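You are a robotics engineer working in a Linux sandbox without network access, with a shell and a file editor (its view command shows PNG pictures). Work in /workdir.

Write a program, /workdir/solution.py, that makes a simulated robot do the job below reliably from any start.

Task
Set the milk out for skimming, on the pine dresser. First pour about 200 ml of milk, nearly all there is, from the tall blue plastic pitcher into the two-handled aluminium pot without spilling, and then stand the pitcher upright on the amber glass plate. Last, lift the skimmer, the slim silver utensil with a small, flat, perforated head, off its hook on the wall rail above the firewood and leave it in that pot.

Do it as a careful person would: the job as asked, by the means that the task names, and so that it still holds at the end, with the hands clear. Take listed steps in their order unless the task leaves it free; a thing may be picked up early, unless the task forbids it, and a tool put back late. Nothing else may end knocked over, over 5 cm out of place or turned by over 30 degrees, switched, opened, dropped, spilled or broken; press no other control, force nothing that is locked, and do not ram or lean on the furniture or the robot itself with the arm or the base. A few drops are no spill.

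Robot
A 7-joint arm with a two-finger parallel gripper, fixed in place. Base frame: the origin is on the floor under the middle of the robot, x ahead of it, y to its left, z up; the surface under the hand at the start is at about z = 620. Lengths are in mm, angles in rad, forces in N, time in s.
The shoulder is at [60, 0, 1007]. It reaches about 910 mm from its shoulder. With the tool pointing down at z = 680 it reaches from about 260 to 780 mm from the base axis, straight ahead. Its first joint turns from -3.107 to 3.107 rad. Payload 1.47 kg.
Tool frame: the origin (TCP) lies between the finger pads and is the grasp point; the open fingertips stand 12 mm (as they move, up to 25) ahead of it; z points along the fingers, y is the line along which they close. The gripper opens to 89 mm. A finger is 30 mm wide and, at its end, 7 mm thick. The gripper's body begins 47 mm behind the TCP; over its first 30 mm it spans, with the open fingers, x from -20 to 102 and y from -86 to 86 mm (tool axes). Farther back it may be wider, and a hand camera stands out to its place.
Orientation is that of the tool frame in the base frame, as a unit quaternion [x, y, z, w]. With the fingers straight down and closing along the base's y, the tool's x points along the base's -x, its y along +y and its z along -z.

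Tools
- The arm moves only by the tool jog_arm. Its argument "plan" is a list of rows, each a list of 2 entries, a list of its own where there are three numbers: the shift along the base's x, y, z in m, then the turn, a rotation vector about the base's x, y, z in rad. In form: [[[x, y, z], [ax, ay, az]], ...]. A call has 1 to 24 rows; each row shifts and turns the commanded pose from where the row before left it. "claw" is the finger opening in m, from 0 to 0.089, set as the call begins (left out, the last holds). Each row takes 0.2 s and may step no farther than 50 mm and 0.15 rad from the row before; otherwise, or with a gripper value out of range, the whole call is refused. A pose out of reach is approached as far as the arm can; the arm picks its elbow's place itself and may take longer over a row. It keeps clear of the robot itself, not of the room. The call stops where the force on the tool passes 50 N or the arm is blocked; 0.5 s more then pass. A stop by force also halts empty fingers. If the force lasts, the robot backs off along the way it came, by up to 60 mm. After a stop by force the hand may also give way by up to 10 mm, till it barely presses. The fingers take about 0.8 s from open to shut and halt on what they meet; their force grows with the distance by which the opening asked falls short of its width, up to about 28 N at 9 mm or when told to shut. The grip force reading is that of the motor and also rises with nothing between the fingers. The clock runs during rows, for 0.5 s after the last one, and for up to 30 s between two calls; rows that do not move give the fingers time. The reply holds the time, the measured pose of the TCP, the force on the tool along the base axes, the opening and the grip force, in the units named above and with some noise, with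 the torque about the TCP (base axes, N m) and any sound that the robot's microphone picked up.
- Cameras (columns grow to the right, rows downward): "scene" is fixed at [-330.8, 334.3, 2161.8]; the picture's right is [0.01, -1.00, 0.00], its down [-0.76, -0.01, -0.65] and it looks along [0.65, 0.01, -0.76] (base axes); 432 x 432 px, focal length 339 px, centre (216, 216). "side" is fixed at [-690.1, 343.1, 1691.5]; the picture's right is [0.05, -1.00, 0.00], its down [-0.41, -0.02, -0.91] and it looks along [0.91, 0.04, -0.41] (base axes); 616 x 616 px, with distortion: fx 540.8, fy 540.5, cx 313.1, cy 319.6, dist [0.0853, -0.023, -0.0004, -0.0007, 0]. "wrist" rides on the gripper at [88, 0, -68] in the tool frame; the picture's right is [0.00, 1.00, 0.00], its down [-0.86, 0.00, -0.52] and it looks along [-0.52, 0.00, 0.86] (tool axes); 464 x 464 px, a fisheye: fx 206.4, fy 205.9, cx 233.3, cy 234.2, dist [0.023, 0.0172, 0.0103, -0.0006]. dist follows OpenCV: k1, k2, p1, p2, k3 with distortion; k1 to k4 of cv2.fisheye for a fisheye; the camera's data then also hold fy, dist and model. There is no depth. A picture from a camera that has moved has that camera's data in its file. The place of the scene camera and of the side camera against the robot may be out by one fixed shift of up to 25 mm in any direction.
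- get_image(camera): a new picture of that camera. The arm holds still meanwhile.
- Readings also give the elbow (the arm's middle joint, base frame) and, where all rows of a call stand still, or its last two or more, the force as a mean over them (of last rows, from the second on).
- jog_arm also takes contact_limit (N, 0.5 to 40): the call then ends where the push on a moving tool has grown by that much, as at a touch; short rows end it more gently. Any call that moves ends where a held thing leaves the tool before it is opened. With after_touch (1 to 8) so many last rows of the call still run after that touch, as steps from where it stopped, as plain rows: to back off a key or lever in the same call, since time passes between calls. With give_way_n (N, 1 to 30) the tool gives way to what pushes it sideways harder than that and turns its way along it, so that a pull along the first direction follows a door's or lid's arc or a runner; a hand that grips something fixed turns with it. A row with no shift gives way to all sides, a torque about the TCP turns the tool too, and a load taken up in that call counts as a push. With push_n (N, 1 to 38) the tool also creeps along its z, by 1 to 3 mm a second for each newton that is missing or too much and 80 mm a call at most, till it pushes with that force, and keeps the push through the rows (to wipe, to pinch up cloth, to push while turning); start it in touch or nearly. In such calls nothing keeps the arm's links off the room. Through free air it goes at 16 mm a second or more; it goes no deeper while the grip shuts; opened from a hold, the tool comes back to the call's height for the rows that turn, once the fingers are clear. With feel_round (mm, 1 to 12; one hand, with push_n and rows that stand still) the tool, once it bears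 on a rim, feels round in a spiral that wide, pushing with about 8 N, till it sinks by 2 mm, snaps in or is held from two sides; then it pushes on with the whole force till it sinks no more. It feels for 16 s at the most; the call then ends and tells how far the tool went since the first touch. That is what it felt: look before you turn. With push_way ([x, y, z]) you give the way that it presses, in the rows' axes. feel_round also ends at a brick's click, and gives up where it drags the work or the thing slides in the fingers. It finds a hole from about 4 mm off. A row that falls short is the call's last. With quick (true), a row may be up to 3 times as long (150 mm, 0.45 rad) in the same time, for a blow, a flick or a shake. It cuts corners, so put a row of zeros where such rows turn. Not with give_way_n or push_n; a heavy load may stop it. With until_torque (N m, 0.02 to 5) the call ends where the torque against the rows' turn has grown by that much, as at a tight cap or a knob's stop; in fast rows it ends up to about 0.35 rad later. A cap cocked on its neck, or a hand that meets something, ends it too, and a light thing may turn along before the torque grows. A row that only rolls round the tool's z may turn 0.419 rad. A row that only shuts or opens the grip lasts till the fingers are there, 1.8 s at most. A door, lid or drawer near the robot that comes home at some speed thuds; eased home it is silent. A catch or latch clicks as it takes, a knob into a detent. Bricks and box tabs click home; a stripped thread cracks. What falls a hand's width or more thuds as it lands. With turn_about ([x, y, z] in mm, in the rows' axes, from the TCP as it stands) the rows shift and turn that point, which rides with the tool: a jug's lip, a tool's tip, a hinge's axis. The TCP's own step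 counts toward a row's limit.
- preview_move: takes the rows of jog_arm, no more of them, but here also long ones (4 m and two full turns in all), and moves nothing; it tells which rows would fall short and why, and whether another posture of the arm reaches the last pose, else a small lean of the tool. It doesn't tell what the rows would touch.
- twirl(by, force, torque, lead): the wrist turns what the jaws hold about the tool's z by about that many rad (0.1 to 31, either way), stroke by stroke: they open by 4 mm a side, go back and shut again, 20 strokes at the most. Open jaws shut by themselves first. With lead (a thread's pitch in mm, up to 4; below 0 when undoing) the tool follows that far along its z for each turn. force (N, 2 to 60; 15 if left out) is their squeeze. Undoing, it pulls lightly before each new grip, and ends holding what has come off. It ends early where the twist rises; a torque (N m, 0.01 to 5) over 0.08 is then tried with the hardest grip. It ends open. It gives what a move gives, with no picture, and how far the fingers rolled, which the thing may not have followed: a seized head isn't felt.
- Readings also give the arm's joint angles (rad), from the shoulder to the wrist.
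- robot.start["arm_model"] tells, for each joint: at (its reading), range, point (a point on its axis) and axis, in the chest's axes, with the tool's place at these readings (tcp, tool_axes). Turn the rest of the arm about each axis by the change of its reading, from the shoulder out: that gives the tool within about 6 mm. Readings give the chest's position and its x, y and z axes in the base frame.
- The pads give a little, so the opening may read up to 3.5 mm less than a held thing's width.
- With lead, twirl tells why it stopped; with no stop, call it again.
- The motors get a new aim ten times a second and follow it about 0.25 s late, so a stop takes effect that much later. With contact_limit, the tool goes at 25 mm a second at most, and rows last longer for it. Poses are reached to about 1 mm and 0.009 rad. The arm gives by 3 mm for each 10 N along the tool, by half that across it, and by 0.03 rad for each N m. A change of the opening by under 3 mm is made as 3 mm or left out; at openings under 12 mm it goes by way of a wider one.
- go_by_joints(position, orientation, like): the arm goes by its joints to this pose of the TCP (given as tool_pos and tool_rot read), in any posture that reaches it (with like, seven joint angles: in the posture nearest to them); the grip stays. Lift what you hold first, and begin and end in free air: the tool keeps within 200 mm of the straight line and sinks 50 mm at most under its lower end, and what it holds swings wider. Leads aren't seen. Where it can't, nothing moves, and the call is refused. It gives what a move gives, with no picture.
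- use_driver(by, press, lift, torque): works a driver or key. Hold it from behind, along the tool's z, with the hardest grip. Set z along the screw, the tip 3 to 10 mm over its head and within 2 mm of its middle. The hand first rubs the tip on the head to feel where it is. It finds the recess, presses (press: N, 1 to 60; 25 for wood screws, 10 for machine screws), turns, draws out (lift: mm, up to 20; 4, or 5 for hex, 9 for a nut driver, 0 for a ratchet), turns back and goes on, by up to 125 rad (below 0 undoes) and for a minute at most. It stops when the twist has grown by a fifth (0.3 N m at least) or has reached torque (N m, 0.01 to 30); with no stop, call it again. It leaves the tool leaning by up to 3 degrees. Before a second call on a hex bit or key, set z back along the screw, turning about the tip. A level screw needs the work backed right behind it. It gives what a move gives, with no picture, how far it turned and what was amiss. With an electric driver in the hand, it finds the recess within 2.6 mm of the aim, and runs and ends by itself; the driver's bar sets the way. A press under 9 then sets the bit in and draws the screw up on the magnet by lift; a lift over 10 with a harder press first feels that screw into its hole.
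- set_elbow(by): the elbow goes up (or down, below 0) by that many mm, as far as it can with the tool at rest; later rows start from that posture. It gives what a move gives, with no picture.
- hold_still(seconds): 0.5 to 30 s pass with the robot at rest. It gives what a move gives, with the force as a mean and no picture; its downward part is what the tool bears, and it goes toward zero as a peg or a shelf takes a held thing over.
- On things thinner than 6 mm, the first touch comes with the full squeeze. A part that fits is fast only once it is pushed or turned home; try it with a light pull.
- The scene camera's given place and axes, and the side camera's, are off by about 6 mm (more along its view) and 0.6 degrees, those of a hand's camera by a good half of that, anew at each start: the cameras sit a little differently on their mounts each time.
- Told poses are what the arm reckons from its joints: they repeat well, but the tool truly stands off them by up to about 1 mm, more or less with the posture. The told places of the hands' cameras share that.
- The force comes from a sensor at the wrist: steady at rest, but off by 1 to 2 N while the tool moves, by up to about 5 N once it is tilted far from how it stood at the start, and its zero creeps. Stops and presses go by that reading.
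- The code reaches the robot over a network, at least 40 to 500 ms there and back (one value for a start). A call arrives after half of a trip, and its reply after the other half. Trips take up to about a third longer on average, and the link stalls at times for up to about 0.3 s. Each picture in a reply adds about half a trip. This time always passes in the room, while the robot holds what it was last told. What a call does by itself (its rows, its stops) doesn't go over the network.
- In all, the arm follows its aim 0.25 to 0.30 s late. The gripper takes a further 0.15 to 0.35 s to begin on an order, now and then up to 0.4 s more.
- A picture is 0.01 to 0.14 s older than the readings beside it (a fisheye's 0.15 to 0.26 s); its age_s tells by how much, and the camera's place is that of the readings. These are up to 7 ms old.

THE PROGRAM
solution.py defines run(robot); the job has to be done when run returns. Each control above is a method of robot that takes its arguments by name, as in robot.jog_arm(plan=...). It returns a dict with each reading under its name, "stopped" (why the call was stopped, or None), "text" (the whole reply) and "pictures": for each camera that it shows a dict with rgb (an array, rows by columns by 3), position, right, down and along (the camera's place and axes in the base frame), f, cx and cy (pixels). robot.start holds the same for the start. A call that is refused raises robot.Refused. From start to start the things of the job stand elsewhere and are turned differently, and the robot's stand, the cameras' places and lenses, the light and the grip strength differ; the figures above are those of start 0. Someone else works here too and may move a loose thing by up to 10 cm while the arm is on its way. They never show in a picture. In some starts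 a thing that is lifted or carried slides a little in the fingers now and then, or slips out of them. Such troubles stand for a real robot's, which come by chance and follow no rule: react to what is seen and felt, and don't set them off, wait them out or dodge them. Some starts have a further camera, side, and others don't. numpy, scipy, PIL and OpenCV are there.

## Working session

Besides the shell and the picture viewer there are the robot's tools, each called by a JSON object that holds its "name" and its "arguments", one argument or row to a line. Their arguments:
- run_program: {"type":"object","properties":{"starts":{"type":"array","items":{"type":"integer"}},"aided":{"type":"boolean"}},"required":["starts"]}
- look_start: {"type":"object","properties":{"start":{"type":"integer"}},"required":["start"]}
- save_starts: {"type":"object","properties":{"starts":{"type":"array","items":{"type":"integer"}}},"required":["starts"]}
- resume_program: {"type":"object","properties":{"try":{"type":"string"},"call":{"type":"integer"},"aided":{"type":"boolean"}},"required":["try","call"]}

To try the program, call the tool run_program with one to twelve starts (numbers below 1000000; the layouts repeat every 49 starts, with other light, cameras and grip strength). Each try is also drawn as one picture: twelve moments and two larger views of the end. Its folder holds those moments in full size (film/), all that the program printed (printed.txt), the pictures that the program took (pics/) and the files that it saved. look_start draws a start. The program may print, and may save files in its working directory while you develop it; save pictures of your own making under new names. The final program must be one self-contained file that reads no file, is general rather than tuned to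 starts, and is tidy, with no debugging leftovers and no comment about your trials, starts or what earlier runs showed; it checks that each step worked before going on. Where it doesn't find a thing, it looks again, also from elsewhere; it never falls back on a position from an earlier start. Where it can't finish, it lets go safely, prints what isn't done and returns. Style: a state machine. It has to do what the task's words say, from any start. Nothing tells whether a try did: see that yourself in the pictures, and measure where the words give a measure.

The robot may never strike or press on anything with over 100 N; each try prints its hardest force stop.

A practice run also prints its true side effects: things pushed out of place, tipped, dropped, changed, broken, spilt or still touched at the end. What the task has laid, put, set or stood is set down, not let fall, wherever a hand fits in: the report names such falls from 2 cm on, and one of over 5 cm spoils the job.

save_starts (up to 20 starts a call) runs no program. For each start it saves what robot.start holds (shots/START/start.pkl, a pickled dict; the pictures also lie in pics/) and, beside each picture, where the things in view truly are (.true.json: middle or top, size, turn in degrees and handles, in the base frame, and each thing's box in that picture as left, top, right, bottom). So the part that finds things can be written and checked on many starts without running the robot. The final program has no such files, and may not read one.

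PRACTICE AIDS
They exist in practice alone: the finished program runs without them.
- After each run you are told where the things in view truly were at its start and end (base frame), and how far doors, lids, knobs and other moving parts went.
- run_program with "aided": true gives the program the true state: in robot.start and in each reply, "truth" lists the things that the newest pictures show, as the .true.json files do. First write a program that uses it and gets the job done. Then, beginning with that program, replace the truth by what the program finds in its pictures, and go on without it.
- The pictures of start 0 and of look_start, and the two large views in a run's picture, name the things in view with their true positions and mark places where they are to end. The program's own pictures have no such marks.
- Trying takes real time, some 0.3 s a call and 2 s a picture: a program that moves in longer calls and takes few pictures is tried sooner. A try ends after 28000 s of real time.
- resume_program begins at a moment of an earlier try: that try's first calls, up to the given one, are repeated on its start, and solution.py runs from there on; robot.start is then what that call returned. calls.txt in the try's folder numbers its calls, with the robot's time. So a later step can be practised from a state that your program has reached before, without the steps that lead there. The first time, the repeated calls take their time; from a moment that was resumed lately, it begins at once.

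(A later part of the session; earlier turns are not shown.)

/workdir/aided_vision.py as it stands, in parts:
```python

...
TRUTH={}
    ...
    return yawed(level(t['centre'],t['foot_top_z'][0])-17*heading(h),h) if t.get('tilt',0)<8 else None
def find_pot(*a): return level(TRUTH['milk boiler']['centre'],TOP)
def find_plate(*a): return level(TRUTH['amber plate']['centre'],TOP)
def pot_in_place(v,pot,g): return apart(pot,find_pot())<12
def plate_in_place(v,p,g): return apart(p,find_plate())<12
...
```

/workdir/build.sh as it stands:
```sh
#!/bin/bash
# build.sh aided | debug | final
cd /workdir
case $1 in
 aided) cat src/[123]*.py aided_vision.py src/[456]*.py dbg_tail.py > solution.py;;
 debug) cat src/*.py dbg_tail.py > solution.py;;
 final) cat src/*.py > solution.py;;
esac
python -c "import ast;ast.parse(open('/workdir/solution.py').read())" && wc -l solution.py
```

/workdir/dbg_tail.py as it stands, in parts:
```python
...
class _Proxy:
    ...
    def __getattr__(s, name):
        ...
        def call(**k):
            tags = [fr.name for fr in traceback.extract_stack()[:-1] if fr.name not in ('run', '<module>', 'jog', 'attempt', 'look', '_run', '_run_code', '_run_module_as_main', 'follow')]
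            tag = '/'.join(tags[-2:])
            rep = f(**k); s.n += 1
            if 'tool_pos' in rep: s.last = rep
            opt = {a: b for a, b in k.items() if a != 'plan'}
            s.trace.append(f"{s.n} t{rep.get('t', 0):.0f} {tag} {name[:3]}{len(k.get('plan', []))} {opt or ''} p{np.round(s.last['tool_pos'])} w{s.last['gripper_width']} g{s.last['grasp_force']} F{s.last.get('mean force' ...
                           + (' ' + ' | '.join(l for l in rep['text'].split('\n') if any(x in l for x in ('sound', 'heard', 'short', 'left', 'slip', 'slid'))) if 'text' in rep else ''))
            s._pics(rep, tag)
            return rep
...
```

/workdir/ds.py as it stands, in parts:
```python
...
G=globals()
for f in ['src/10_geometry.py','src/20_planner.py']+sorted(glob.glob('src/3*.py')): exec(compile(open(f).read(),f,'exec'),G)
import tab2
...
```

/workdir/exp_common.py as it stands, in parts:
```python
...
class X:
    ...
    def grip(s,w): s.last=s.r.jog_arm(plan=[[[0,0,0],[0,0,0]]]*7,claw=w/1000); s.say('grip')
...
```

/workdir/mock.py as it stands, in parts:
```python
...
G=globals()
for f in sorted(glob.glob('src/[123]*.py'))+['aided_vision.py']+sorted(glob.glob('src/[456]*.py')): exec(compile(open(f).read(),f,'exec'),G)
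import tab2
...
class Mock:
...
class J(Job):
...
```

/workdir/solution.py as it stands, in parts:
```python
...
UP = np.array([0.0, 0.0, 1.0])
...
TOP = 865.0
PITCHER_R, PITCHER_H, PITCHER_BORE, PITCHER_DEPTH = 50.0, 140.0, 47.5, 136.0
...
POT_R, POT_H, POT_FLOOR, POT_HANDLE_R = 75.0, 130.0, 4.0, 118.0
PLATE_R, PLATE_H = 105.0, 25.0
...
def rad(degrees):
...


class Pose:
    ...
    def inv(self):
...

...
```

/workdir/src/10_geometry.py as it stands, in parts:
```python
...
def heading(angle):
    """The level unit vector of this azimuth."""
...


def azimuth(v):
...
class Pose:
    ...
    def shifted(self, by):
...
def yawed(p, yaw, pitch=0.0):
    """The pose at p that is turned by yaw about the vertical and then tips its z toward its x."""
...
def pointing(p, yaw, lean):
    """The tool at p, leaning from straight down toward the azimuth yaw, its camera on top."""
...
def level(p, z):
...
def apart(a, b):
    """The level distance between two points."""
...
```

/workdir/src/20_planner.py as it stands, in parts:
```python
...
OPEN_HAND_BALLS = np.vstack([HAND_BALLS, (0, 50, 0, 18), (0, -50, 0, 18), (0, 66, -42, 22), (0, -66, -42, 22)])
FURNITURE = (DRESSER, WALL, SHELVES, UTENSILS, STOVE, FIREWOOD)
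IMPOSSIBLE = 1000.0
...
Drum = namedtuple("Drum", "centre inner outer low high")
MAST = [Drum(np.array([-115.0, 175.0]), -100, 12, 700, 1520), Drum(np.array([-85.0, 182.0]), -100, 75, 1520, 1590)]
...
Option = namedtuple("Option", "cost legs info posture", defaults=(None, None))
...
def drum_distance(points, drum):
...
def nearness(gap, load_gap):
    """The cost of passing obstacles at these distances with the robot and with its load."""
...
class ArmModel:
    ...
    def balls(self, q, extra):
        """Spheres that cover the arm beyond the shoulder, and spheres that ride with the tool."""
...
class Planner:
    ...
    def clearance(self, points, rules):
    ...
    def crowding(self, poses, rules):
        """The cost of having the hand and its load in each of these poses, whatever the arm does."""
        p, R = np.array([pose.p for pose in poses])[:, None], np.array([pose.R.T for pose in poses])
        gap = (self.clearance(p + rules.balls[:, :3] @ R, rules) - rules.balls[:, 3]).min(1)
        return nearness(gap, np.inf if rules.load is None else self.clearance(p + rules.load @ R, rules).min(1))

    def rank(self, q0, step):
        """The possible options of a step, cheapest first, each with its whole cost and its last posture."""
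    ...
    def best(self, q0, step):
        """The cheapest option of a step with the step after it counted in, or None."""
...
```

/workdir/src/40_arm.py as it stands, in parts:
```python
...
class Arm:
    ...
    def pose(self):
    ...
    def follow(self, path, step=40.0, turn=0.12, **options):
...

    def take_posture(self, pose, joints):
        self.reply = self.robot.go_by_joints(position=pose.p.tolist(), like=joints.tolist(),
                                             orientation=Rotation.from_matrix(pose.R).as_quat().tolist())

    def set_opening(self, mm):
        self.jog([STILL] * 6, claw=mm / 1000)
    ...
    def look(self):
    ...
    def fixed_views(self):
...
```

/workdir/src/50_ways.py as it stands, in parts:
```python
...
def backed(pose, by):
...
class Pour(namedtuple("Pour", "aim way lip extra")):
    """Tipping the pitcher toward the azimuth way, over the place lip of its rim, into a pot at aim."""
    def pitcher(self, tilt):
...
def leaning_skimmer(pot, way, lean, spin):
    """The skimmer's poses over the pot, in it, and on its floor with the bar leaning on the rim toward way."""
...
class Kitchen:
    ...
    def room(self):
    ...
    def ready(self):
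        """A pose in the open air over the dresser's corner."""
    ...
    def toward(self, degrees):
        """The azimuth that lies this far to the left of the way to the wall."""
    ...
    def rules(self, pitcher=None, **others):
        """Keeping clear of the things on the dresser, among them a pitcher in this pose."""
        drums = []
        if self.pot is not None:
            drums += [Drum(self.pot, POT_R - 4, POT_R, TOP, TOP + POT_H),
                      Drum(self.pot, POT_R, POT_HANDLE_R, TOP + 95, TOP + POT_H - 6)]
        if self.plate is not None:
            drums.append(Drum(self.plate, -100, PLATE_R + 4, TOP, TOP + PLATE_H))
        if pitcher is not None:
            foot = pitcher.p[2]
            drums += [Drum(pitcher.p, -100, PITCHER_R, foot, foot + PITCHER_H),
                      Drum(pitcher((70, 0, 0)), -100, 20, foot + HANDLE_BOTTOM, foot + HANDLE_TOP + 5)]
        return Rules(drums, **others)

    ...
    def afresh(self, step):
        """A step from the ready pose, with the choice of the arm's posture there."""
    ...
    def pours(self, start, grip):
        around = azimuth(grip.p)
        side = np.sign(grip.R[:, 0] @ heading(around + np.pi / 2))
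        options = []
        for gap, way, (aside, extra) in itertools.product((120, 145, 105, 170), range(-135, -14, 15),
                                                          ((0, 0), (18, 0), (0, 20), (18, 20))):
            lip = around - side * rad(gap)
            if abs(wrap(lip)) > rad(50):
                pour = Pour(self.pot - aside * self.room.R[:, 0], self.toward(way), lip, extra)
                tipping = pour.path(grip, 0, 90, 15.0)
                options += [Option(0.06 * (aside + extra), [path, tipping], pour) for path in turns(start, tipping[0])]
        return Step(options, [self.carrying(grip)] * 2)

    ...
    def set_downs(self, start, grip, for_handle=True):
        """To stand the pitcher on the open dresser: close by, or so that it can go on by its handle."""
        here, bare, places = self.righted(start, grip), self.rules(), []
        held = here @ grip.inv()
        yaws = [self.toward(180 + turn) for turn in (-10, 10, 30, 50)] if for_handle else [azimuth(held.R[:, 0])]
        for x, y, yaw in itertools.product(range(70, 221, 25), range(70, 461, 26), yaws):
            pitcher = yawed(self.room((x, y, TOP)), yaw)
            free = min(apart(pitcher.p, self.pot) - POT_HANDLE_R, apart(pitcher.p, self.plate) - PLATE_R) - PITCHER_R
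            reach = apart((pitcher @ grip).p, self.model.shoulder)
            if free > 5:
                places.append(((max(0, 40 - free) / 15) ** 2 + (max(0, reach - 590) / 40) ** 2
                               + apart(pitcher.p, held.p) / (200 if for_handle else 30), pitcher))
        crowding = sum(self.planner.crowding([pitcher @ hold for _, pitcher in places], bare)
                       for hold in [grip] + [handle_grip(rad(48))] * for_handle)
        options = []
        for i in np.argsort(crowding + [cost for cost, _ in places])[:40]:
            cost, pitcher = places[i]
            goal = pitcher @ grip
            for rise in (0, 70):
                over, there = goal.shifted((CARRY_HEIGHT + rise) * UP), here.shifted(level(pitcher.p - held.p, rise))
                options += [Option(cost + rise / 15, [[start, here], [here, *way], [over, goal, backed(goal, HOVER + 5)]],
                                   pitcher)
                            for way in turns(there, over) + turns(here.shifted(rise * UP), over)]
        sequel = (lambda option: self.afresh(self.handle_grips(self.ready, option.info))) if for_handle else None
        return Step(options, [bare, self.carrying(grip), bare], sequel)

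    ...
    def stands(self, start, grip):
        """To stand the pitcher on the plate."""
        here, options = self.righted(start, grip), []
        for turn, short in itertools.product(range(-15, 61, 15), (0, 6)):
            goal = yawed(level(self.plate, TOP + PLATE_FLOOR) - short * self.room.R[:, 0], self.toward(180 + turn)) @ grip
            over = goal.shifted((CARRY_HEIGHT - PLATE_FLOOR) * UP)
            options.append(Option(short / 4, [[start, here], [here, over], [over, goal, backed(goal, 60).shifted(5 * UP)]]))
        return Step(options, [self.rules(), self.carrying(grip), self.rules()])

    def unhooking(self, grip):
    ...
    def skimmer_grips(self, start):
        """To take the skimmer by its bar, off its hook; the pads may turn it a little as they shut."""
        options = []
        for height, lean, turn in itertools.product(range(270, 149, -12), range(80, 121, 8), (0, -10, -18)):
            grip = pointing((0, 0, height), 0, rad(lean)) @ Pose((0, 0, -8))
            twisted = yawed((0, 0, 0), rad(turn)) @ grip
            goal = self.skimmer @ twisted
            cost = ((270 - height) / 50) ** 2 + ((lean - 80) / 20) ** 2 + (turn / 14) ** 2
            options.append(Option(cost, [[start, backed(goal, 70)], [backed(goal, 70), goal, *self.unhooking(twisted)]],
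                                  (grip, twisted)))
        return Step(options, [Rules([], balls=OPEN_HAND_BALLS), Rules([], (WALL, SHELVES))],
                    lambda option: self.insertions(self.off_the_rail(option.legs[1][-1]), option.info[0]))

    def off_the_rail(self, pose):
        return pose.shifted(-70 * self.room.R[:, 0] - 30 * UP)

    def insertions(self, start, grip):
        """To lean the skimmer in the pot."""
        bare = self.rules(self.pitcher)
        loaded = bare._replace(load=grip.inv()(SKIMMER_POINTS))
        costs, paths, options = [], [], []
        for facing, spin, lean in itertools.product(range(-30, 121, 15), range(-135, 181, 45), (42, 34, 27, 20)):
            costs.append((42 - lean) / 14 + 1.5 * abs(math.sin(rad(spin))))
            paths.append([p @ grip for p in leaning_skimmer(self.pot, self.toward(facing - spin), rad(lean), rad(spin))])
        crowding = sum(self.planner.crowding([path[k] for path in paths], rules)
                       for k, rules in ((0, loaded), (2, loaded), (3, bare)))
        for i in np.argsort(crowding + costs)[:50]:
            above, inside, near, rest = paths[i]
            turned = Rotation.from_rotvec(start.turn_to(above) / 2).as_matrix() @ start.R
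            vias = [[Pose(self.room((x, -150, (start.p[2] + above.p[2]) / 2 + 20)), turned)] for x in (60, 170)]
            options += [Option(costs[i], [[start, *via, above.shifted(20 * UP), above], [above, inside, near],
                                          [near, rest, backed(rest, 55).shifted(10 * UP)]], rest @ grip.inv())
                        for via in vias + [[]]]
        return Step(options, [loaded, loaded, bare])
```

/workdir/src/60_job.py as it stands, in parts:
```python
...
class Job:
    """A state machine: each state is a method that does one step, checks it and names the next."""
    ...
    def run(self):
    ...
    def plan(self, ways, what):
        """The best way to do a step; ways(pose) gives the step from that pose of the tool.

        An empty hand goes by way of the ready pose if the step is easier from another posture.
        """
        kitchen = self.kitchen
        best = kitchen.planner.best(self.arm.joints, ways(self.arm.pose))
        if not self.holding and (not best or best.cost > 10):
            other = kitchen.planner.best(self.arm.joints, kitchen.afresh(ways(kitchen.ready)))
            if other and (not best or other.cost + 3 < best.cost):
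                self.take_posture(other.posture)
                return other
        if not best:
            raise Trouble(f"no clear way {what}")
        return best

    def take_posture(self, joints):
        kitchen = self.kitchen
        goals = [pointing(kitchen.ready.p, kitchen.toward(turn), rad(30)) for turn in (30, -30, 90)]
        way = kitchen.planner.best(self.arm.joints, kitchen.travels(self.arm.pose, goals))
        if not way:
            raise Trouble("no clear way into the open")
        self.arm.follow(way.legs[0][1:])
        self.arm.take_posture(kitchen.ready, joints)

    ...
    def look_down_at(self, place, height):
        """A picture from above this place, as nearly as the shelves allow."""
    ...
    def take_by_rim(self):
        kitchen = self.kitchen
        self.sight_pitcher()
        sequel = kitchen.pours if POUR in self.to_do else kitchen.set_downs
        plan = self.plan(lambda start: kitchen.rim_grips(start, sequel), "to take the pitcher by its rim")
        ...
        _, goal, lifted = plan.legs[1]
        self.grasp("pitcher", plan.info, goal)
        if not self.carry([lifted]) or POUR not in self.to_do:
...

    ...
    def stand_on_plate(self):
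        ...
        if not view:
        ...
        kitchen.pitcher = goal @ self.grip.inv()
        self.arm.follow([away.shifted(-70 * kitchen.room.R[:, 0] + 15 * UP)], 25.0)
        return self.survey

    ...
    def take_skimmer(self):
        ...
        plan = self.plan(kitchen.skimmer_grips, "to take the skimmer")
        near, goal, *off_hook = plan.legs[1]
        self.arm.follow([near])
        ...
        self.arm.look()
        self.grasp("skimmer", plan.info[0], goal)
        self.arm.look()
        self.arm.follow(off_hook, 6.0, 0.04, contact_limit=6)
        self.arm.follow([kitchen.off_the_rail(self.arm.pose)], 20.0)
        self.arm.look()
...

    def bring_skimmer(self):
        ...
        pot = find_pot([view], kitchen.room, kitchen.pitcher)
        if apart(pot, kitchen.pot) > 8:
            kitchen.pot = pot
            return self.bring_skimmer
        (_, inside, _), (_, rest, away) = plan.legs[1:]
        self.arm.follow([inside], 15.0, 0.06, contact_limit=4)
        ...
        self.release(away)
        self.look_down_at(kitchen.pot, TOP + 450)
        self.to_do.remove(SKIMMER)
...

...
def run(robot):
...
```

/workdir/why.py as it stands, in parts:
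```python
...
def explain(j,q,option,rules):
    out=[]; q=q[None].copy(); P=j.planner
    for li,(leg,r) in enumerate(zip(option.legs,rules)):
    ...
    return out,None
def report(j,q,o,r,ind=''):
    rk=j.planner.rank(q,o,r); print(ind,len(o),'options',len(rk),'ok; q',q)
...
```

```bash
cd /workdir && python - <<'E'
s=open('src/60_job.py').read()
s=s.replace('''                self.take_posture(other.posture)
''','''                self.take_posture(kitchen.ready, other.posture)
''')
s=s.replace('''    def take_posture(self, joints):
        kitchen = self.kitchen
        goals = [pointing(kitchen.ready.p, kitchen.toward(turn), rad(30)) for turn in (30, -30, 90)]
''','''    def take_posture(self, pose, joints):
        """Takes the empty hand to a place in the open, and there gives the arm this posture."""
        kitchen = self.kitchen
        goals = [pointing(pose.p, kitchen.toward(turn), rad(30)) for turn in (30, -30, 90)]
''').replace("self.arm.take_posture(kitchen.ready, joints)","self.arm.take_posture(pose, joints)")
s=s.replace('''        kitchen = self.kitchen
        goals = [pointing(kitchen.room((x, y, z))''','''        kitchen = self.kitchen
        self.take_posture(self.home.pose, self.home.joints)
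        goals = [pointing(kitchen.room((x, y, z))''')
open('src/60_job.py','w').write(s)
s=open('why.py').read()
i=s.index("def report(")
s=s[:i].replace("P=j.planner","P=j.kitchen.planner").replace("q=q[None].copy()","q=(q if option.posture is None else option.posture)[None].copy()")+'''def report(j,q,st,ind=''):
    o,r=st.options,st.rules; P=j.kitchen.planner; I=j.kitchen.room.inv()
    rk=P.rank(q,st); print(ind,len(o),'options',len(rk),'ok; q',q)
    sub=[o[i] for i in np.random.RandomState(0).permutation(len(o))[:40]]
    print(ind,collections.Counter(explain(j,q,x,r)[1] for x in sub).most_common(5))
    b=P.best(q,st) if st.sequel else None
    for x,qe in ([z for z in rk if z[0].legs is b.legs] if b else rk)[:1]:
        print(ind,'best %.1f'%x.cost,x.posture,explain(j,q,x,r)[0],'end',I(x.legs[-1][-1].p).round(),np.degrees(azimuth(I.R@x.legs[-1][-1].R[:,2])).round())
        if st.sequel: report(j,qe,st.sequel(x),ind+'    ')
if __name__=='__main__':
  for arg in sys.argv[1:]:
    n,key=arg.split(':'); r=Mock(int(n)); j=J(r); k=j.kitchen
    def ch(ways,what):
        if key not in what: return Job.plan(j,ways,what)
        I=k.room.inv(); print('==',n,what,'pit',I(k.pitcher.p).round(),np.degrees(azimuth(I.R@k.pitcher.R[:,0])).round(),'pot',I(k.pot).round(),'plate',I(k.plate).round())
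        report(j,j.arm.joints,ways(j.arm.pose))
        if not j.holding: report(j,j.arm.joints,k.afresh(ways(k.ready)))
        raise KeyError
    j.plan=ch
    try: j.run()
    except KeyError: pass
'''
open('why.py','w').write(s)
E
export OMP_NUM_THREADS=1; python why.py 27:rim 48:down 17:down | cut -c1-250
```

```text
== 27 to take the pitcher by its rim pit [ 78. 244. 865.] -180.0 pot [114. 102. 865.] plate [295. 329. 865.]
 343 options 51 ok; q [ 0.64 -0.58  0.48  2.12  0.78  1.35 -1.23]
 [('leg0 joint7', 11), ('leg1 drum118/hand0', 9), ('leg0 drum12/fore90', 8), ('leg0 drum12/fore180', 6), (None, 5)]
 best 5.3 None ['leg0: drum52/hand0 15 load 99 j7 0.54 v0.08', 'leg1: drum118/hand2 29 load 99 j7 0.54 v0.07'] end [  66.  291. 1017.] -165.0
     204 options 0 ok; q [ 0.9  -0.01  0.78  1.9   0.01  1.24 -2.51]
     [('leg0 load drum118', 40)]
 987 options 186 ok; q [ 0.64 -0.58  0.48  2.12  0.78  1.35 -1.23]
 [(None, 12), ('leg0 drum12/fore90', 7), ('leg1 drum118/hand0', 7), ('leg0 drum12/fore180', 6), ('leg0 joint7', 3)]
 best 5.2 [ 1.29 -0.89  0.03  2.2   0.02  1.31  0.01] ['leg0: drum52/hand0 15 load 99 j4 0.97 v0.11', 'leg1: drum118/hand1 29 load 99 j4 1.17 v0.07'] end [  66.  291. 1017.] 15.0
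     88 options 0 ok; q [ 1.24 -0.01  0.44  1.9   0.    1.24  0.64]
     [('leg0 load drum118', 40)]
tilt 81.0: 198 ml
== 48 to set the pitcher down pit [122. 317. 865.] -164.0 pot [157.  88. 865.] plate [346. 410. 865.]
 252 options 160 ok; q [ 0.79 -0.04  0.88  1.93  0.03  1.24 -0.43]
 [(None, 22), ('leg1 joint7', 13), ('leg1 load drum118', 5)]
 best 0.6 None ['leg0: drum12/fore180 82 load 99 j4 1.23 v0.00', 'leg1: drum118/hand2 69 load 24 j7 0.69 v0.10', 'leg2: drum118/hand2 46 load 99 j7 0.68 v0.07'] end [  74.  282. 1047.] -175.0
     15 options 3 ok; q [ 0.81 -0.02  0.83  1.83  0.02  1.33 -2.37]
     [('leg0 drum12/wristA', 8), ('leg0 joint4', 3), (None, 3), ('leg0 joint2', 1)]
     best 9.9 [ 1.33 -0.88  0.01  2.2  -0.    1.31  0.03] ['leg0: drum20/hand0 11 load 99 j4 0.44 v0.09', 'leg1: drum12/wristA 18 load 99 j4 0.43 v0.09'] end [ 16. 266. 998.] 50.0
         12 options 10 ok; q [ 1.51 -0.53  0.25  2.65  0.16  0.45 -0.02]
         [(None, 10), ('leg1 box2/hand11', 2)]
         best 8.7 None ['leg0: drum12/wristA 27 load 99 j4 0.50 v0.00', 'leg1: box2/hand8 28 load 15 j4 0.58 v0.20', 'leg2: box2/hand8 10 load 99 j2 1.45 v0.04'] end [ 230.  410. 1019.] -0.0
tilt 81.0: 198 ml
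== 17 to set the pitcher down pit [182. 445. 865.] -98.0 pot [141.  70. 865.] plate [363. 380. 865.]
 160 options 160 ok; q [ 1.75 -0.11 -0.05  2.01 -0.01  1.23 -0.4 ]
 [(None, 40)]
 best 0.4 None ['leg0: drum118/hand0 83 load 99 j4 1.14 v0.00', 'leg1: drum12/fore180 64 load 24 j4 1.14 v0.06', 'leg2: drum12/fore180 64 load 99 j4 1.18 v0.07'] end [  22.  326. 1047.] 95.0
     15 options 3 ok; q [ 1.81  0.   -0.01  1.81  0.    1.33 -0.64]
     [('leg0 drum12/wristA', 8), ('leg0 joint4', 3), (None, 3), ('leg0 joint2', 1)]
     best 9.7 [ 1.35 -0.88  0.01  2.2  -0.02  1.31  0.04] ['leg0: drum20/hand0 11 load 99 j4 0.44 v0.09', 'leg1: drum12/wristA 19 load 99 j4 0.43 v0.09'] end [ 16. 266. 998.] 50.0
         12 options 9 ok; q [ 1.53 -0.52  0.23  2.66  0.14  0.45 -0.  ]
         [(None, 9), ('leg1 box2/hand11', 3)]
         best 9.6 None ['leg0: drum12/wristA 28 load 99 j4 0.50 v0.00', 'leg1: box2/hand9 28 load 15 j4 0.57 v0.14', 'leg2: box2/hand8 7 load 99 j4 1.41 v0.05'] end [ 251.  350. 1019.] 15.0
```

```bash
cd /workdir && python - <<'E'
s=open('src/20_planner.py').read()
s=s.replace('''        gap = (self.clearance(p + rules.balls[:, :3] @ R, rules) - rules.balls[:, 3]).min(1)
        return nearness(''','''        gap = (self.clearance(p + rules.balls[:, :3] @ R, rules) - rules.balls[:, 3]).min(1)
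        gap = np.minimum(gap, np.maximum(6, drum_distance(p[:, 0] - WRIST_BACK * R[:, 2], MAST[0]) - WRIST_R))
        return nearness(''')
s=s.replace("FURNITURE = (","WRIST_BACK, WRIST_R = 260.0, 130.0\nFURNITURE = (")
open('src/20_planner.py','w').write(s)
s=open('src/50_ways.py').read()
s=s.replace('''            drums += [Drum(self.pot, POT_R - 4, POT_R, TOP, TOP + POT_H),
                      Drum(self.pot, POT_R, POT_HANDLE_R, TOP + 95, TOP + POT_H - 6)]
''','''            drums += [Drum(self.pot.p, POT_R - 4, POT_R, TOP, TOP + POT_H)]
            drums += [Drum(self.pot((x, y, 0)), -100, 21, TOP + 98, TOP + POT_H - 6) for x in (-97, 97) for y in (-13, 13)]
''')
s=s.replace("Pour(self.pot - aside","Pour(self.pot.p - aside").replace("leaning_skimmer(self.pot, ","leaning_skimmer(self.pot.p, ")
s=s.replace('''            free = min(apart(pitcher.p, self.pot) - POT_HANDLE_R, apart(pitcher.p, self.plate) - PLATE_R) - PITCHER_R
''','''            free = min(apart(pitcher.p, drum.centre) - drum.outer for drum in bare.drums) - PITCHER_R
''')
s=s.replace("for turn in (-10, 10, 30, 50)] if for_handle","for turn in (-10, 10, 30, 50, 70)] if for_handle")
s=s.replace('''            options.append(Option(short / 4, [[start, here], [here, over], [over, goal, backed(goal, 60).shifted(5 * UP)]]))
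''','''            options += [Option(short / 4, [[start, here], [here, over], [over, goal, away]])
                        for away in (backed(goal, 65), goal.shifted(8 * UP - 60 * heading(self.toward(turn))))]
''')
s=s.replace("Drum(pitcher((70, 0, 0)), -100, 20, foot","Drum(pitcher((70, 0, 0)), -100, 18, foot")
open('src/50_ways.py','w').write(s)
s=open('src/60_job.py').read()
s=s.replace("best.cost > 10)","best.cost > 12)").replace("if apart(pot, kitchen.pot) > 8:","if apart(pot.p, kitchen.pot.p) > 8:").replace("self.look_down_at(kitchen.pot, ","self.look_down_at(kitchen.pot.p, ")
s=s.replace('''        self.arm.follow([away.shifted(-70 * kitchen.room.R[:, 0] + 15 * UP)], 25.0)
''','')
open('src/60_job.py','w').write(s)
s=open('aided_vision.py').read()
s=s.replace("def find_pot(*a): return level(TRUTH['milk boiler']['centre'],TOP)","def find_pot(*a): return yawed(level(TRUTH['milk boiler']['centre'],TOP),rad(TRUTH['milk boiler']['yaw']))").replace("apart(pot,find_pot())","apart(pot.p,find_pot().p)")
open('aided_vision.py','w').write(s)
E
sed -i 's/I(k.pot)/I(k.pot.p)/' why.py
export OMP_NUM_THREADS=1; (python mock.py $(seq 0 2 48) > m1.txt 2>&1 &) ; timeout 570 python mock.py $(seq 1 2 48) > m2.txt 2>&1; sleep 8; sort -n m1.txt m2.txt | cut -c1-170
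```

```text
0 rim 5 pour 1 down 7 hand 8 plat 3 [J2.0] skim 41 pot 11 L20 FAIL no clear way into the open 20s 37 198 ml
bring_skimmer: no clear way into the open
bring_skimmer: no clear way into the open
bring_skimmer: no clear way into the open
bring_skimmer: no clear way into the open
not done: leave the skimmer in the pot
not done: leave the skimmer in the pot
not done: leave the skimmer in the pot
not done: leave the skimmer in the pot
skimmer down -12.000000062012305
skimmer down -12.000000065801942
skimmer down -12.00000015758144
skimmer down -12.000000185159251
1 rim 6 pour 0 down 3 [J1.1] hand 3 plat 1 [J2.4] [J1.3] skim 20 pot 1 L34 23s 38 
2 rim 8 pour 2 down 3 hand 8 plat 2 [J3.3] [J1.1] skim 44 pot 8 L20 23s 37 
3 rim 7 pour 3 down 4 hand 3 plat 0 [J2.4] [J1.6] skim 25 pot 3 L34 19s 42 
4 rim 7 pour 2 down 4 hand 6 plat 1 [J1.9] [J1.1] skim 31 pot 4 L20 21s 36 
5 rim 6 pour 1 down 4 hand 3 plat 0 [J3.1] [J1.5] skim 25 pot 1 L34 15s 47 
6 rim 7 pour 2 down 3 hand 8 plat 3 [J3.2] [J1.3] skim 21 pot 2 L27 18s 44 
7 rim 5 pour 1 down 4 hand 8 plat 5 [J3.3] [J1.3] skim 20 pot 1 L34 19s 42 
8 rim 7 pour 2 down 4 hand 6 plat 2 dres 7 [J1.8] [J1.3] skim 43 pot 14 L20 15s 35 
9 rim 5 pour 0 down 3 [J1.2] hand 2 plat 0 [J2.4] skim 27 pot 3 L34 17s 37 
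10 rim 5 pour 0 down 3 [J0.9] hand 2 plat 0 [J2.5] [J1.3] skim 34 pot 4 L34 19s 36 
11 rim 5 pour 0 down 2 [J1.3] hand 2 plat 0 [J2.6] skim 37 pot 6 L34 18s 35 
12 rim 5 pour 1 down 10 hand 8 plat 1 [J2.3] skim 41 pot 9 L34 20s 39 
13 rim 6 pour 2 down 4 hand 6 plat 2 [J3.4] skim 34 pot 6 L27 19s 38 
14 rim 6 pour 2 down 4 hand 6 plat 2 [J2.4] [J1.1] skim 39 pot 6 L20 abov 5 22s 36 
15 rim 5 pour 0 down 2 [J1.3] hand 2 plat 0 [J2.4] [J1.3] skim 25 pot 1 L27 21s 38 
16 rim 5 pour 0 down 3 hand 4 plat 1 [J2.4] [J1.3] skim 36 pot 4 L34 20s 41 
17 abov 7 [J0.8] rim 5 pour 0 down 9 hand 6 plat 2 [J2.2] skim 39 pot 9 L20 FAIL no clear way into the open 22s 34 98 ml
18 rim 5 pour 1 down 3 hand 6 plat 1 [J2.0] skim 35 pot 4 L34 16s 38 
19 rim 5 pour 0 down 3 hand 5 plat 1 [J2.1] [J1.3] skim 25 pot 3 L34 19s 41 
20 rim 5 pour 0 down 2 hand 4 plat 1 [J3.0] skim 27 pot 1 L34 14s 32 
21 rim 5 pour 0 down 3 [J1.9] hand 2 plat 0 [J2.4] skim 26 pot 3 L34 20s 41 
22 rim 8 pour 3 down 2 hand 3 plat 0 [J2.6] skim 12 pot 1 L34 20s 40 
23 rim 5 pour 0 down 3 [J1.2] hand 2 plat 0 [J2.7] [J1.1] skim 34 pot 3 L34 20s 34 
24 rim 5 pour 0 down 4 hand 6 plat 2 [J3.9] [J0.8] skim 27 pot 1 L34 19s 34 
25 rim 5 pour 1 down 6 hand 3 plat 1 [J2.1] skim 35 pot 4 L34 19s 44 
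26 rim 5 pour 0 down 2 hand 3 plat 0 [J3.7] skim 27 pot 3 L34 16s 38 
27 dres 3 rim 5 pour 1 down 8 hand 8 plat 2 [J1.8] skim 39 pot 10 L20 FAIL no clear way into the open 14s 34 98 ml
28 rim 5 pour 0 down 7 hand 3 plat 0 [J3.4] skim 27 pot 1 L34 19s 43 
29 rim 6 pour 2 down 3 [J1.5] hand 2 plat 0 [J2.4] [J1.1] skim 31 pot 4 L20 16s 37 
30 rim 7 pour 2 down 3 hand 7 plat 3 [J2.0] skim 36 pot 4 L34 14s 34 
31 rim 5 pour 0 down 2 hand 2 plat 0 [J2.9] skim 27 pot 1 L34 19s 33 
32 rim 5 pour 0 down 3 hand 8 plat 5 [J2.8] [J2.7] [J1.3] skim 34 pot 4 L34 18s 38 
33 rim 5 pour 0 down 3 [J2.0] hand 2 plat 0 [J2.4] skim 35 pot 4 L34 20s 41 
34 rim 5 pour 0 down 4 hand 4 plat 2 dres 4 [J3.0] skim 29 pot 3 L34 22s 36 
35 dres 3 rim 5 pour 0 down 7 [J0.7] hand 6 plat 1 [J2.3] skim 39 pot 10 L20 FAIL no clear way into the open 22s 38 98 ml
36 rim 5 pour 1 down 2 hand 6 plat 1 [J3.7] skim 39 pot 4 L34 21s 38 
37 rim 6 pour 1 down 3 hand 4 plat 1 [J2.8] skim 33 pot 3 L20 17s 34 
38 rim 5 pour 0 down 3 hand 9 plat 1 [J3.2] [J1.3] skim 20 pot 1 L34 22s 42 
39 rim 6 pour 2 down 4 hand 8 plat 5 dres 5 [J3.1] skim 51 pot 13 L20 16s 39 
40 rim 5 pour 0 down 3 hand 10 plat 3 [J1.9] skim 46 pot 12 L34 17s 34 
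41 rim 5 pour 0 down 3 [J1.3] hand 3 plat 0 [J2.3] [J1.3] skim 20 pot 1 L34 18s 40 
42 rim 5 pour 0 down 3 [J1.2] hand 3 plat 1 [J2.6] skim 35 pot 4 L34 19s 37 
43 rim 5 pour 0 down 3 [J1.1] hand 3 plat 1 [J2.6] skim 35 pot 4 L34 20s 38 
44 rim 5 pour 0 down 3 [J1.3] hand 2 plat 0 [J2.5] [J1.3] skim 34 pot 4 L34 22s 38 
45 rim 6 pour 2 down 3 hand 9 plat 4 [J3.1] [J1.3] skim 51 pot 18 L27 18s 36 
46 rim 5 pour 1 down 3 hand 2 plat 0 [J2.9] skim 32 pot 4 L20 18s 36 
47 rim 5 pour 0 down 2 hand 3 plat 0 [J3.8] skim 27 pot 1 L34 19s 36 
```

```bash
cd /workdir && python - <<'E'
s=open('src/50_ways.py').read()
s=s.replace('''            options.append(Option(cost, [[start, backed(goal, 70)], [backed(goal, 70), goal, *self.unhooking(twisted)]],
                                  (grip, twisted)))
''','''            near, off_hook = backed(goal, 70), self.unhooking(twisted)
            away = off_hook[-1].shifted(-70 * self.room.R[:, 0] - 30 * UP)
            options.append(Option(cost, [[start, near], [near, goal, *off_hook, away]], grip))
''')
s=s.replace('''self.insertions(self.off_the_rail(option.legs[1][-1]), option.info[0]))

    def off_the_rail(self, pose):
        return pose.shifted(-70 * self.room.R[:, 0] - 30 * UP)
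''','''self.insertions(option.legs[1][-1], option.info))
''')
s=s.replace('''                                          [near, rest, backed(rest, 55).shifted(10 * UP)]], rest @ grip.inv())
''','''                                          [near, rest, backed(rest, 55).shifted(10 * UP), backed(rest, 85).shifted(90 * UP)]],
                               rest @ grip.inv())
''')
open('src/50_ways.py','w').write(s)
s=open('src/60_job.py').read()
s=s.replace("near, goal, *off_hook = plan.legs[1]","near, goal, *off_hook, away = plan.legs[1]").replace("plan.info[0], goal)","plan.info, goal)").replace("[kitchen.off_the_rail(self.arm.pose)]","[away]")
s=s.replace("(_, inside, _), (_, rest, away) = plan.legs[1:]","(_, inside, _), (_, rest, away, clear) = plan.legs[1:]")
s=s.replace('''        self.look_down_at(kitchen.pot.p, TOP + 450)
''','''        self.arm.follow([clear], 20.0)
        self.arm.look()
        self.arm.fixed_views()
''')
open('src/60_job.py','w').write(s)
E
export OMP_NUM_THREADS=1; (python mock.py 0 17 2 8 45 39 > m1.txt 2>&1 &) ; timeout 570 python mock.py 27 35 1 40 36 12 > m2.txt 2>&1; sleep 8; sort -n m1.txt m2.txt | cut -c1-170; sed -i "s/('run', '<module>',/('run', '<module>', 'shot', 'wait', 'look_from', 'fixed_views', '<listcomp>',/" dbg_tail.py; ./build.sh aided
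```

```text
0 rim 5 pour 1 down 7 hand 8 plat 3 [J2.0] skim 16 pot 6 L20 16s 40 
1 rim 6 pour 0 down 3 [J1.1] hand 3 plat 1 [J2.4] skim 8 pot 1 L34 11s 40 
2 rim 8 pour 2 down 3 hand 8 plat 2 [J3.3] [J1.1] skim 15 pot 5 L20 25s 39 
8 rim 7 pour 2 down 4 hand 6 plat 2 dres 7 [J1.8] skim 12 pot 4 L27 15s 36 
12 rim 5 pour 1 down 10 hand 8 plat 1 [J2.3] skim 19 pot 9 L34 24s 41 
17 abov 7 [J0.8] rim 5 pour 0 down 9 hand 6 plat 2 [J2.2] skim 15 pot 5 L20 18s 37 
27 dres 3 rim 5 pour 1 down 8 hand 8 plat 2 [J1.8] skim 15 pot 5 L20 13s 37 
35 dres 3 rim 5 pour 0 down 7 [J0.7] hand 6 plat 1 [J2.3] skim 15 pot 5 L20 18s 41 
36 rim 5 pour 1 down 2 hand 6 plat 1 [J3.7] skim 13 pot 4 L34 12s 40 
40 rim 5 pour 0 down 3 hand 10 plat 3 [J1.9] skim 11 pot 4 L20 7s 36 
45 rim 6 pour 2 down 3 hand 9 plat 4 [J3.1] skim 12 pot 6 L27 14s 37 
1292 solution.py
```

{"name": "run_program", "arguments": {
  "starts": [0,3,5],
  "aided": true
}}

```text
start 0: the program ran to its end; ended at 394 s after 225 calls; force stops 0; side effects: none; picture: runs/011_start0/film.png
truly, at the start (base frame, mm): water pitcher middle [44.0, 558.0, 935.0], turned 56.0 degrees; milk boiler middle [243.0, 430.0, 930.0], turned 38.0 degrees; amber plate middle [155.0, 749.0, 877.0], turned 135.0 degrees; skimmer middle [817.0, 138.0, 1453.0], turned -45.0 degrees
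truly, at the end (base frame, mm): water pitcher middle [151.0, 733.0, 939.0], turned -104.0 degrees; milk boiler middle [243.0, 430.0, 930.0], turned 38.0 degrees; amber plate middle [155.0, 749.0, 877.0], turned 135.0 degrees; skimmer middle [275.0, 376.0, 994.0], turned 27.0 degrees; enamel mug middle [361.0, 549.0, 1239.0], turned -45.0 degrees; enamel mug middle [244.0, 666.0, 1239.0], turned -46.0 degrees
tilt 81.0: 77 ml
tilt 98.0: 215 ml
the pitcher has slid in the fingers by up to 21 mm
skimmer down -2.6773648117157336
done, with about 215 ml poured
calls 225 pics 44 cpu 22 t 392.6

start 3: the program ran to its end; ended at 352 s after 226 calls; force stops 0; side effects: none; picture: runs/011_start3/film.png
truly, at the start (base frame, mm): water pitcher middle [336.0, 616.0, 935.0], turned -4.0 degrees; milk boiler middle [492.0, 356.0, 930.0], turned -173.0 degrees; amber plate middle [585.0, 597.0, 877.0], turned 85.0 degrees; skimmer middle [676.0, -330.0, 1453.0], turned -90.0 degrees; iron skillet middle [676.0, -130.0, 1454.0], turned -90.0 degrees; enamel mug middle [644.0, 283.0, 1239.0], turned -90.0 degrees
truly, at the end (base frame, mm): water pitcher middle [569.0, 596.0, 939.0], turned 179.0 degrees; milk boiler middle [492.0, 356.0, 930.0], turned -173.0 degrees; amber plate middle [585.0, 597.0, 877.0], turned 86.0 degrees; skimmer middle [476.0, 296.0, 994.0], turned -12.0 degrees; enamel mug middle [644.0, 283.0, 1239.0], turned -90.0 degrees; enamel mug middle [644.0, 448.0, 1239.0], turned -91.0 degrees
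truly, parts that move: dresser top drawer slides from 0 (shut) to 304 (open) mm: 0 at the start, 0 to 0 on the way, 0 at the end
the pitcher has slid in the fingers by up to 41 mm
set_aside: the arm was stopped: stopped in row 3: the held thing left the tool; the commanded pose is now the measured one
survey: no clear way into the open
survey: no clear way into the open
tilt 81.0: 192 ml
the pitcher has slid in the fingers by up to 14 mm
skimmer down -2.762298088655598
done, with about 192 ml poured
calls 226 pics 51 cpu 25 t 351.2

start 5: the program ran to its end; ended at 360 s after 237 calls; force stops 0; side effects: none; picture: runs/011_start5/film.png
truly, at the start (base frame, mm): water pitcher middle [382.0, 633.0, 935.0], turned 132.0 degrees; milk boiler middle [415.0, 372.0, 930.0], turned -7.0 degrees; amber plate middle [607.0, 592.0, 877.0], turned -174.0 degrees; skimmer middle [726.0, -280.0, 1453.0], turned -90.0 degrees; iron skillet middle [726.0, -80.0, 1454.0], turned -90.0 degrees
truly, at the end (base frame, mm): water pitcher middle [591.0, 593.0, 939.0], turned -179.0 degrees; milk boiler middle [415.0, 372.0, 930.0], turned -7.0 degrees; amber plate middle [607.0, 592.0, 877.0], turned -174.0 degrees; skimmer middle [403.0, 432.0, 992.0], turned 8.0 degrees; enamel mug middle [694.0, 333.0, 1239.0], turned -90.0 degrees; enamel mug middle [694.0, 498.0, 1239.0], turned -91.0 degrees; enamel mug middle [696.0, 665.0, 1239.0], turned -90.0 degrees
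truly, parts that move: dresser top drawer slides from 0 (shut) to 304 (open) mm: 0 at the start, 0 to 0 on the way, 0 at the end
the pitcher has slid in the fingers by up to 19 mm
tilt 81.0: 135 ml
tilt 87.9: 212 ml
skimmer down 4.25223921319116
done, with about 212 ml poured
calls 237 pics 46 cpu 14 t 359.4
```

```bash
cd /workdir
cat > tr.sh <<'E'
#!/bin/bash
# tr.sh rundir from to [width]: compact trace
grep -v -E "get0|load jog|hol0 \{'seconds': 0.5" $1/trace.txt | sed -E "s/ +/ /g; s/\.0,/,/g; s/\.0\]/]/g; s/stopped in row/STOP/; s/the force on the tool changed.*/touch/; s/contact_limit/cl/; s/_run_module_as_main.//; s/water pitcher/pit/; s/ T\[[^]]*\]//; s/ truth//" | awk -v a=$2 -v b=$3 '/^[0-9]/{n=$1} n>=a&&n<=b' | cut -c1-${4:-150}
E
./tr.sh runs/011_start3 12 50 140; echo; ./tr.sh runs/011_start5 12 45 140; echo; ./tr.sh runs/011_start0 40 150 120
```

```text
13 t29 take_by_rim jog7 {'claw': 0.05} p[ 272. 608. 1048.] w49.9 g0.1 F[-0.8, 0, 0.3] 
16 t34 take_by_rim/grasp jog8 {'cl': 6} p[271. 609. 976.] w49.9 g0.0 F[0.1, -0.2, 0.2] 
17 t35 grasp/settle jog1 p[271. 609. 976.] w49.9 g0.0 F[-0.6, -0.2, 0.4] 
18 t38 grasp/set_opening jog6 {'claw': 0.0} p[271. 608. 978.] w4.5 g26.1 F[-0.36, 0.18, 1.93] 
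19 t40 take_by_rim/carry jog2 p[ 272. 607. 1017.] w4.5 g26.1 F[-0.7, 0.1, -3] 
 pit [336, 615, 973] yaw -4.0 tilt 1 z [902, 1044]
22 t44 bring_to_pot/carry jog4 p[ 331. 570. 1017.] w4.0 g25.7 F[0, -0.3, 2.5] 
 pit [396, 570, 935] yaw -15.0 tilt 0 z [865, 1005]
25 t47 set_aside/carry jog3 p[ 331. 570. 1056.] w0.0 g21.2 F[-0.7, 0.2, 0.2] STOP 3: the held thing left the tool; the commanded pose is now
 pit [390, 567, 935] yaw -16.0 tilt 0 z [865, 1005]
26 t49 recover jog6 {'cl': 8} p[ 330. 570. 1094.] w0.0 g20.9 F[-0.4, -0.3, 0.4] out of reach, approached as far as the arm can: row 4 (row 4
27 t50 recover jog6 {'cl': 8} p[ 330. 569. 1096.] w0.0 g21.2 F[-0.8, 0, 0.3] out of reach, approached as far as the arm can: row 1 (row 1: t
28 t52 recover jog6 {'cl': 8} p[ 328. 568. 1098.] w0.0 g20.9 F[-1, 0.6, 0.4] out of reach, approached as far as the arm can: row 1 (row 1: t
29 t55 survey jog13 {'claw': 0.089} p[ 284. 450. 1201.] w88.8 g0.1 F[-0.8, 0.4, 0] 
32 t58 survey jog4 {'claw': 0.089} p[ 364. 320. 1200.] w88.8 g0.0 F[-1.1, -0.3, -0.2] 
35 t62 sight_pitcher/look_down_at jog7 {'claw': 0.089} p[ 357. 537. 1151.] w88.8 g0.1 F[-0.9, 0.2, -1.1] 
38 t68 take_by_rim jog7 {'claw': 0.05} p[ 325. 572. 1047.] w49.6 g0.0 F[-0.8, 0.2, 0.5] 
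41 t73 take_by_rim/grasp jog8 {'cl': 6} p[325. 574. 977.] w49.6 g0.0 F[-0.7, 0, 0.3] 
42 t74 grasp/settle jog1 p[325. 572. 977.] w49.6 g0.1 F[-0.8, 0.2, 0.2] 
43 t77 grasp/set_opening jog6 {'claw': 0.0} p[324. 572. 976.] w4.0 g26.1 F[-0.79, 0.29, 0.28] 
44 t79 take_by_rim/carry jog3 p[ 326. 573. 1016.] w4.0 g26.5 F[-0.5, -0.1, -3.4] 
 pit [390, 567, 974] yaw -17.0 tilt 1 z [903, 1045]
47 t82 bring_to_pot/carry jog3 p[ 376. 541. 1017.] w2.9 g25.8 F[-0.4, 0.5, -3.1] 
 pit [440, 536, 970] yaw -18.0 tilt 1 z [898, 1041]
50 t85 bring_to_pot/tip jog5 p[ 380. 526. 1044.] w2.9 g25.8 F[-0.6, 0.3, -4.5] 
 pit [440, 537, 993] yaw -16.0 tilt 19 z [900, 1085]

13 t24 take_by_rim jog15 {'claw': 0.05} p[ 367. 580. 1046.] w49.9 g0.1 F[0.1, 0.1, -0.1] 
16 t29 take_by_rim/grasp jog7 {'cl': 6} p[367. 580. 978.] w49.9 g0.2 F[0.1, 0.1, -0.1] 
17 t32 grasp/set_opening jog6 {'claw': 0.0} p[367. 580. 978.] w7.7 g27.8 F[-0.1, 0.05, -0.25] 
18 t34 take_by_rim/carry jog2 p[ 366. 580. 1017.] w7.7 g28.6 F[0, -0.1, -3.6] 
 pit [381, 633, 973] yaw 132.0 tilt 1 z [902, 1044]
21 t37 set_aside/carry jog4 p[ 371. 553. 1018.] w7.7 g27.6 F[-0.2, 0.5, -3.4] 
 pit [391, 604, 974] yaw 132.0 tilt 7 z [895, 1053]
24 t40 set_aside/lower jog3 p[372. 553. 994.] w7.7 g28.2 F[0.2, 0.3, -3.5] 
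 pit [391, 603, 949] yaw 132.0 tilt 7 z [870, 1028]
25 t42 set_aside/lower jog12 {'cl': 2.5} p[371. 554. 983.] w7.7 g28.3 F[0.2, -0.1, -2] STOP 7: touch
 pit [391, 604, 938] yaw 132.0 tilt 7 z [859, 1017]
26 t45 release/set_opening jog6 {'claw': 0.04} p[371. 553. 982.] w40.3 g0.0 F[0.11, 0.13, -0.5] 
 pit [396, 603, 935] yaw 124.0 tilt 0 z [865, 1005]
27 t46 set_aside/release jog6 p[ 365. 556. 1048.] w40.3 g0.1 F[0.2, 0.4, -0.3] 
28 t52 sight_pitcher/look_down_at jog21 {'claw': 0.089} p[ 375. 562. 1151.] w89.0 g0.1 F[-0.5, 0, 0.3] 
31 t57 take_by_rim jog9 {'claw': 0.05} p[ 360. 574. 1047.] w49.9 g0.2 F[0.1, 0.1, 0.2] 
34 t61 take_by_rim/grasp jog7 {'cl': 6} p[360. 573. 977.] w49.9 g0.0 F[0.2, 0.1, 0] 
35 t64 grasp/set_opening jog6 {'claw': 0.0} p[360. 573. 977.] w7.7 g28.2 F[-0.09, -0.01, 0.01] 
36 t66 take_by_rim/carry jog3 p[ 360. 574. 1016.] w7.7 g28.1 F[0.4, 0.1, -3.4] 
 pit [396, 604, 974] yaw 124.0 tilt 1 z [903, 1045]
39 t69 bring_to_pot/carry jog3 p[ 307. 552. 1017.] w7.7 g28.1 F[0.2, 0, -3.6] 
 pit [348, 574, 974] yaw 113.0 tilt 0 z [904, 1045]
42 t71 bring_to_pot/carry jog2 p[ 271. 538. 1017.] w7.7 g28.1 F[0.4, 0, -3.4] 
 pit [315, 555, 975] yaw 105.0 tilt 1 z [904, 1045]
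45 t74 bring_to_pot/tip jog5 p[ 278. 524. 1049.] w7.7 g27.6 F[0.2, -0.3, -3.8] 
 pit [315, 553, 1007] yaw 104.0 tilt 20 z [914, 1100]

69 t109 pour/tip jog3 p[ 147. 431. 1095.] w4.0 g26.8 F[-0.3, 0.4, -3.8] 
 pit [154, 497, 1053] yaw 45.0 tilt 62 z [949, 1157]
70 t114 pour jog24 p[ 162. 423. 1096.] w4.0 g26.3 F[-0.3, 0.2, -3.5] 
 pit [160, 493, 1062] yaw 53.0 tilt 76 z [967, 1157]
71 t116 pour jog5 p[ 165. 420. 1095.] w4.0 g26.3 F[-0.3, 0.2, -3.2] 
 pit [163, 491, 1063] yaw 55.0 tilt 78 z [970, 1156]
72 t121 pour hol0 {'seconds': 4.0} p[ 164. 420. 1095.] w4.0 g25.7 F[-0.41, 0.15, -2.93] 
73 t123 pour/tip jog7 p[ 127. 444. 1089.] w4.0 g25.9 F[-0.3, 0.3, -2.9] 
 pit [141, 505, 1043] yaw 39.0 tilt 51 z [937, 1150]
 pit [141, 505, 1045] yaw 39.0 tilt 51 z [939, 1152]
100 t165 pour/tip jog3 p[ 147. 432. 1095.] w4.0 g26.0 F[-0.5, 0.4, -3.3] 
 pit [155, 497, 1054] yaw 44.0 tilt 60 z [949, 1158]
101 t171 pour jog24 p[ 162. 423. 1096.] w4.0 g25.6 F[-0.4, 0.1, -2.8] 
 pit [163, 492, 1062] yaw 52.0 tilt 74 z [965, 1158]
102 t176 pour jog24 p[ 180. 413. 1093.] w4.0 g25.6 F[-0.5, 0.2, -2.2] 
 pit [174, 486, 1069] yaw 60.0 tilt 88 z [987, 1151]
103 t179 pour jog9 p[ 187. 408. 1096.] w4.0 g25.4 F[-0.4, 0.2, -1.8] 
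 pit [180, 482, 1076] yaw 64.0 tilt 93 z [992, 1159]
104 t184 pour hol0 {'seconds': 4.0} p[ 186. 408. 1095.] w4.0 g26.4 F[-0.46, 0.2, -1.72] 
105 t187 pour/tip jog11 p[ 127. 443. 1088.] w4.0 g24.9 F[-0.4, 0.5, -1.7] 
 pit [141, 505, 1044] yaw 39.0 tilt 51 z [938, 1150]
130 t230 pour/tip jog14 p[ 43. 492. 1017.] w4.0 g26.0 F[-0.3, 0.4, -1.2] 
 pit [95, 532, 975] yaw 27.0 tilt 5 z [900, 1050]
133 t235 set_aside/carry jog4 p[ 19. 492. 1018.] w4.0 g26.0 F[-0.3, 0.3, -1.3] 
 pit [66, 537, 975] yaw 28.0 tilt 5 z [899, 1052]
136 t239 set_aside/carry jog4 p[ -16. 514. 1017.] w4.0 g26.0 F[-0.2, 0.2, -1.6] 
 pit [40, 547, 975] yaw 14.0 tilt 6 z [898, 1052]
139 t242 set_aside/carry jog4 p[ -11. 533. 1018.] w4.0 g25.8 F[0.3, -0.1, -1] 
 pit [54, 538, 975] yaw -13.0 tilt 6 z [898, 1052]
142 t246 set_aside/carry jog4 p[ -7. 552. 1017.] w4.0 g25.4 F[-0.2, 0.2, -1.6] 
 pit [52, 527, 974] yaw -40.0 tilt 6 z [896, 1051]
145 t249 set_aside/carry jog4 p[ -3. 571. 1018.] w4.0 g25.8 F[-0.4, -0.1, -1.4] 
 pit [38, 522, 975] yaw -67.0 tilt 6 z [898, 1052]
148 t253 set_aside/carry jog3 p[ -0. 585. 1017.] w4.0 g25.9 F[-0.4, 0, -1.2] 
 pit [22, 525, 974] yaw -87.0 tilt 6 z [897, 1051]
```

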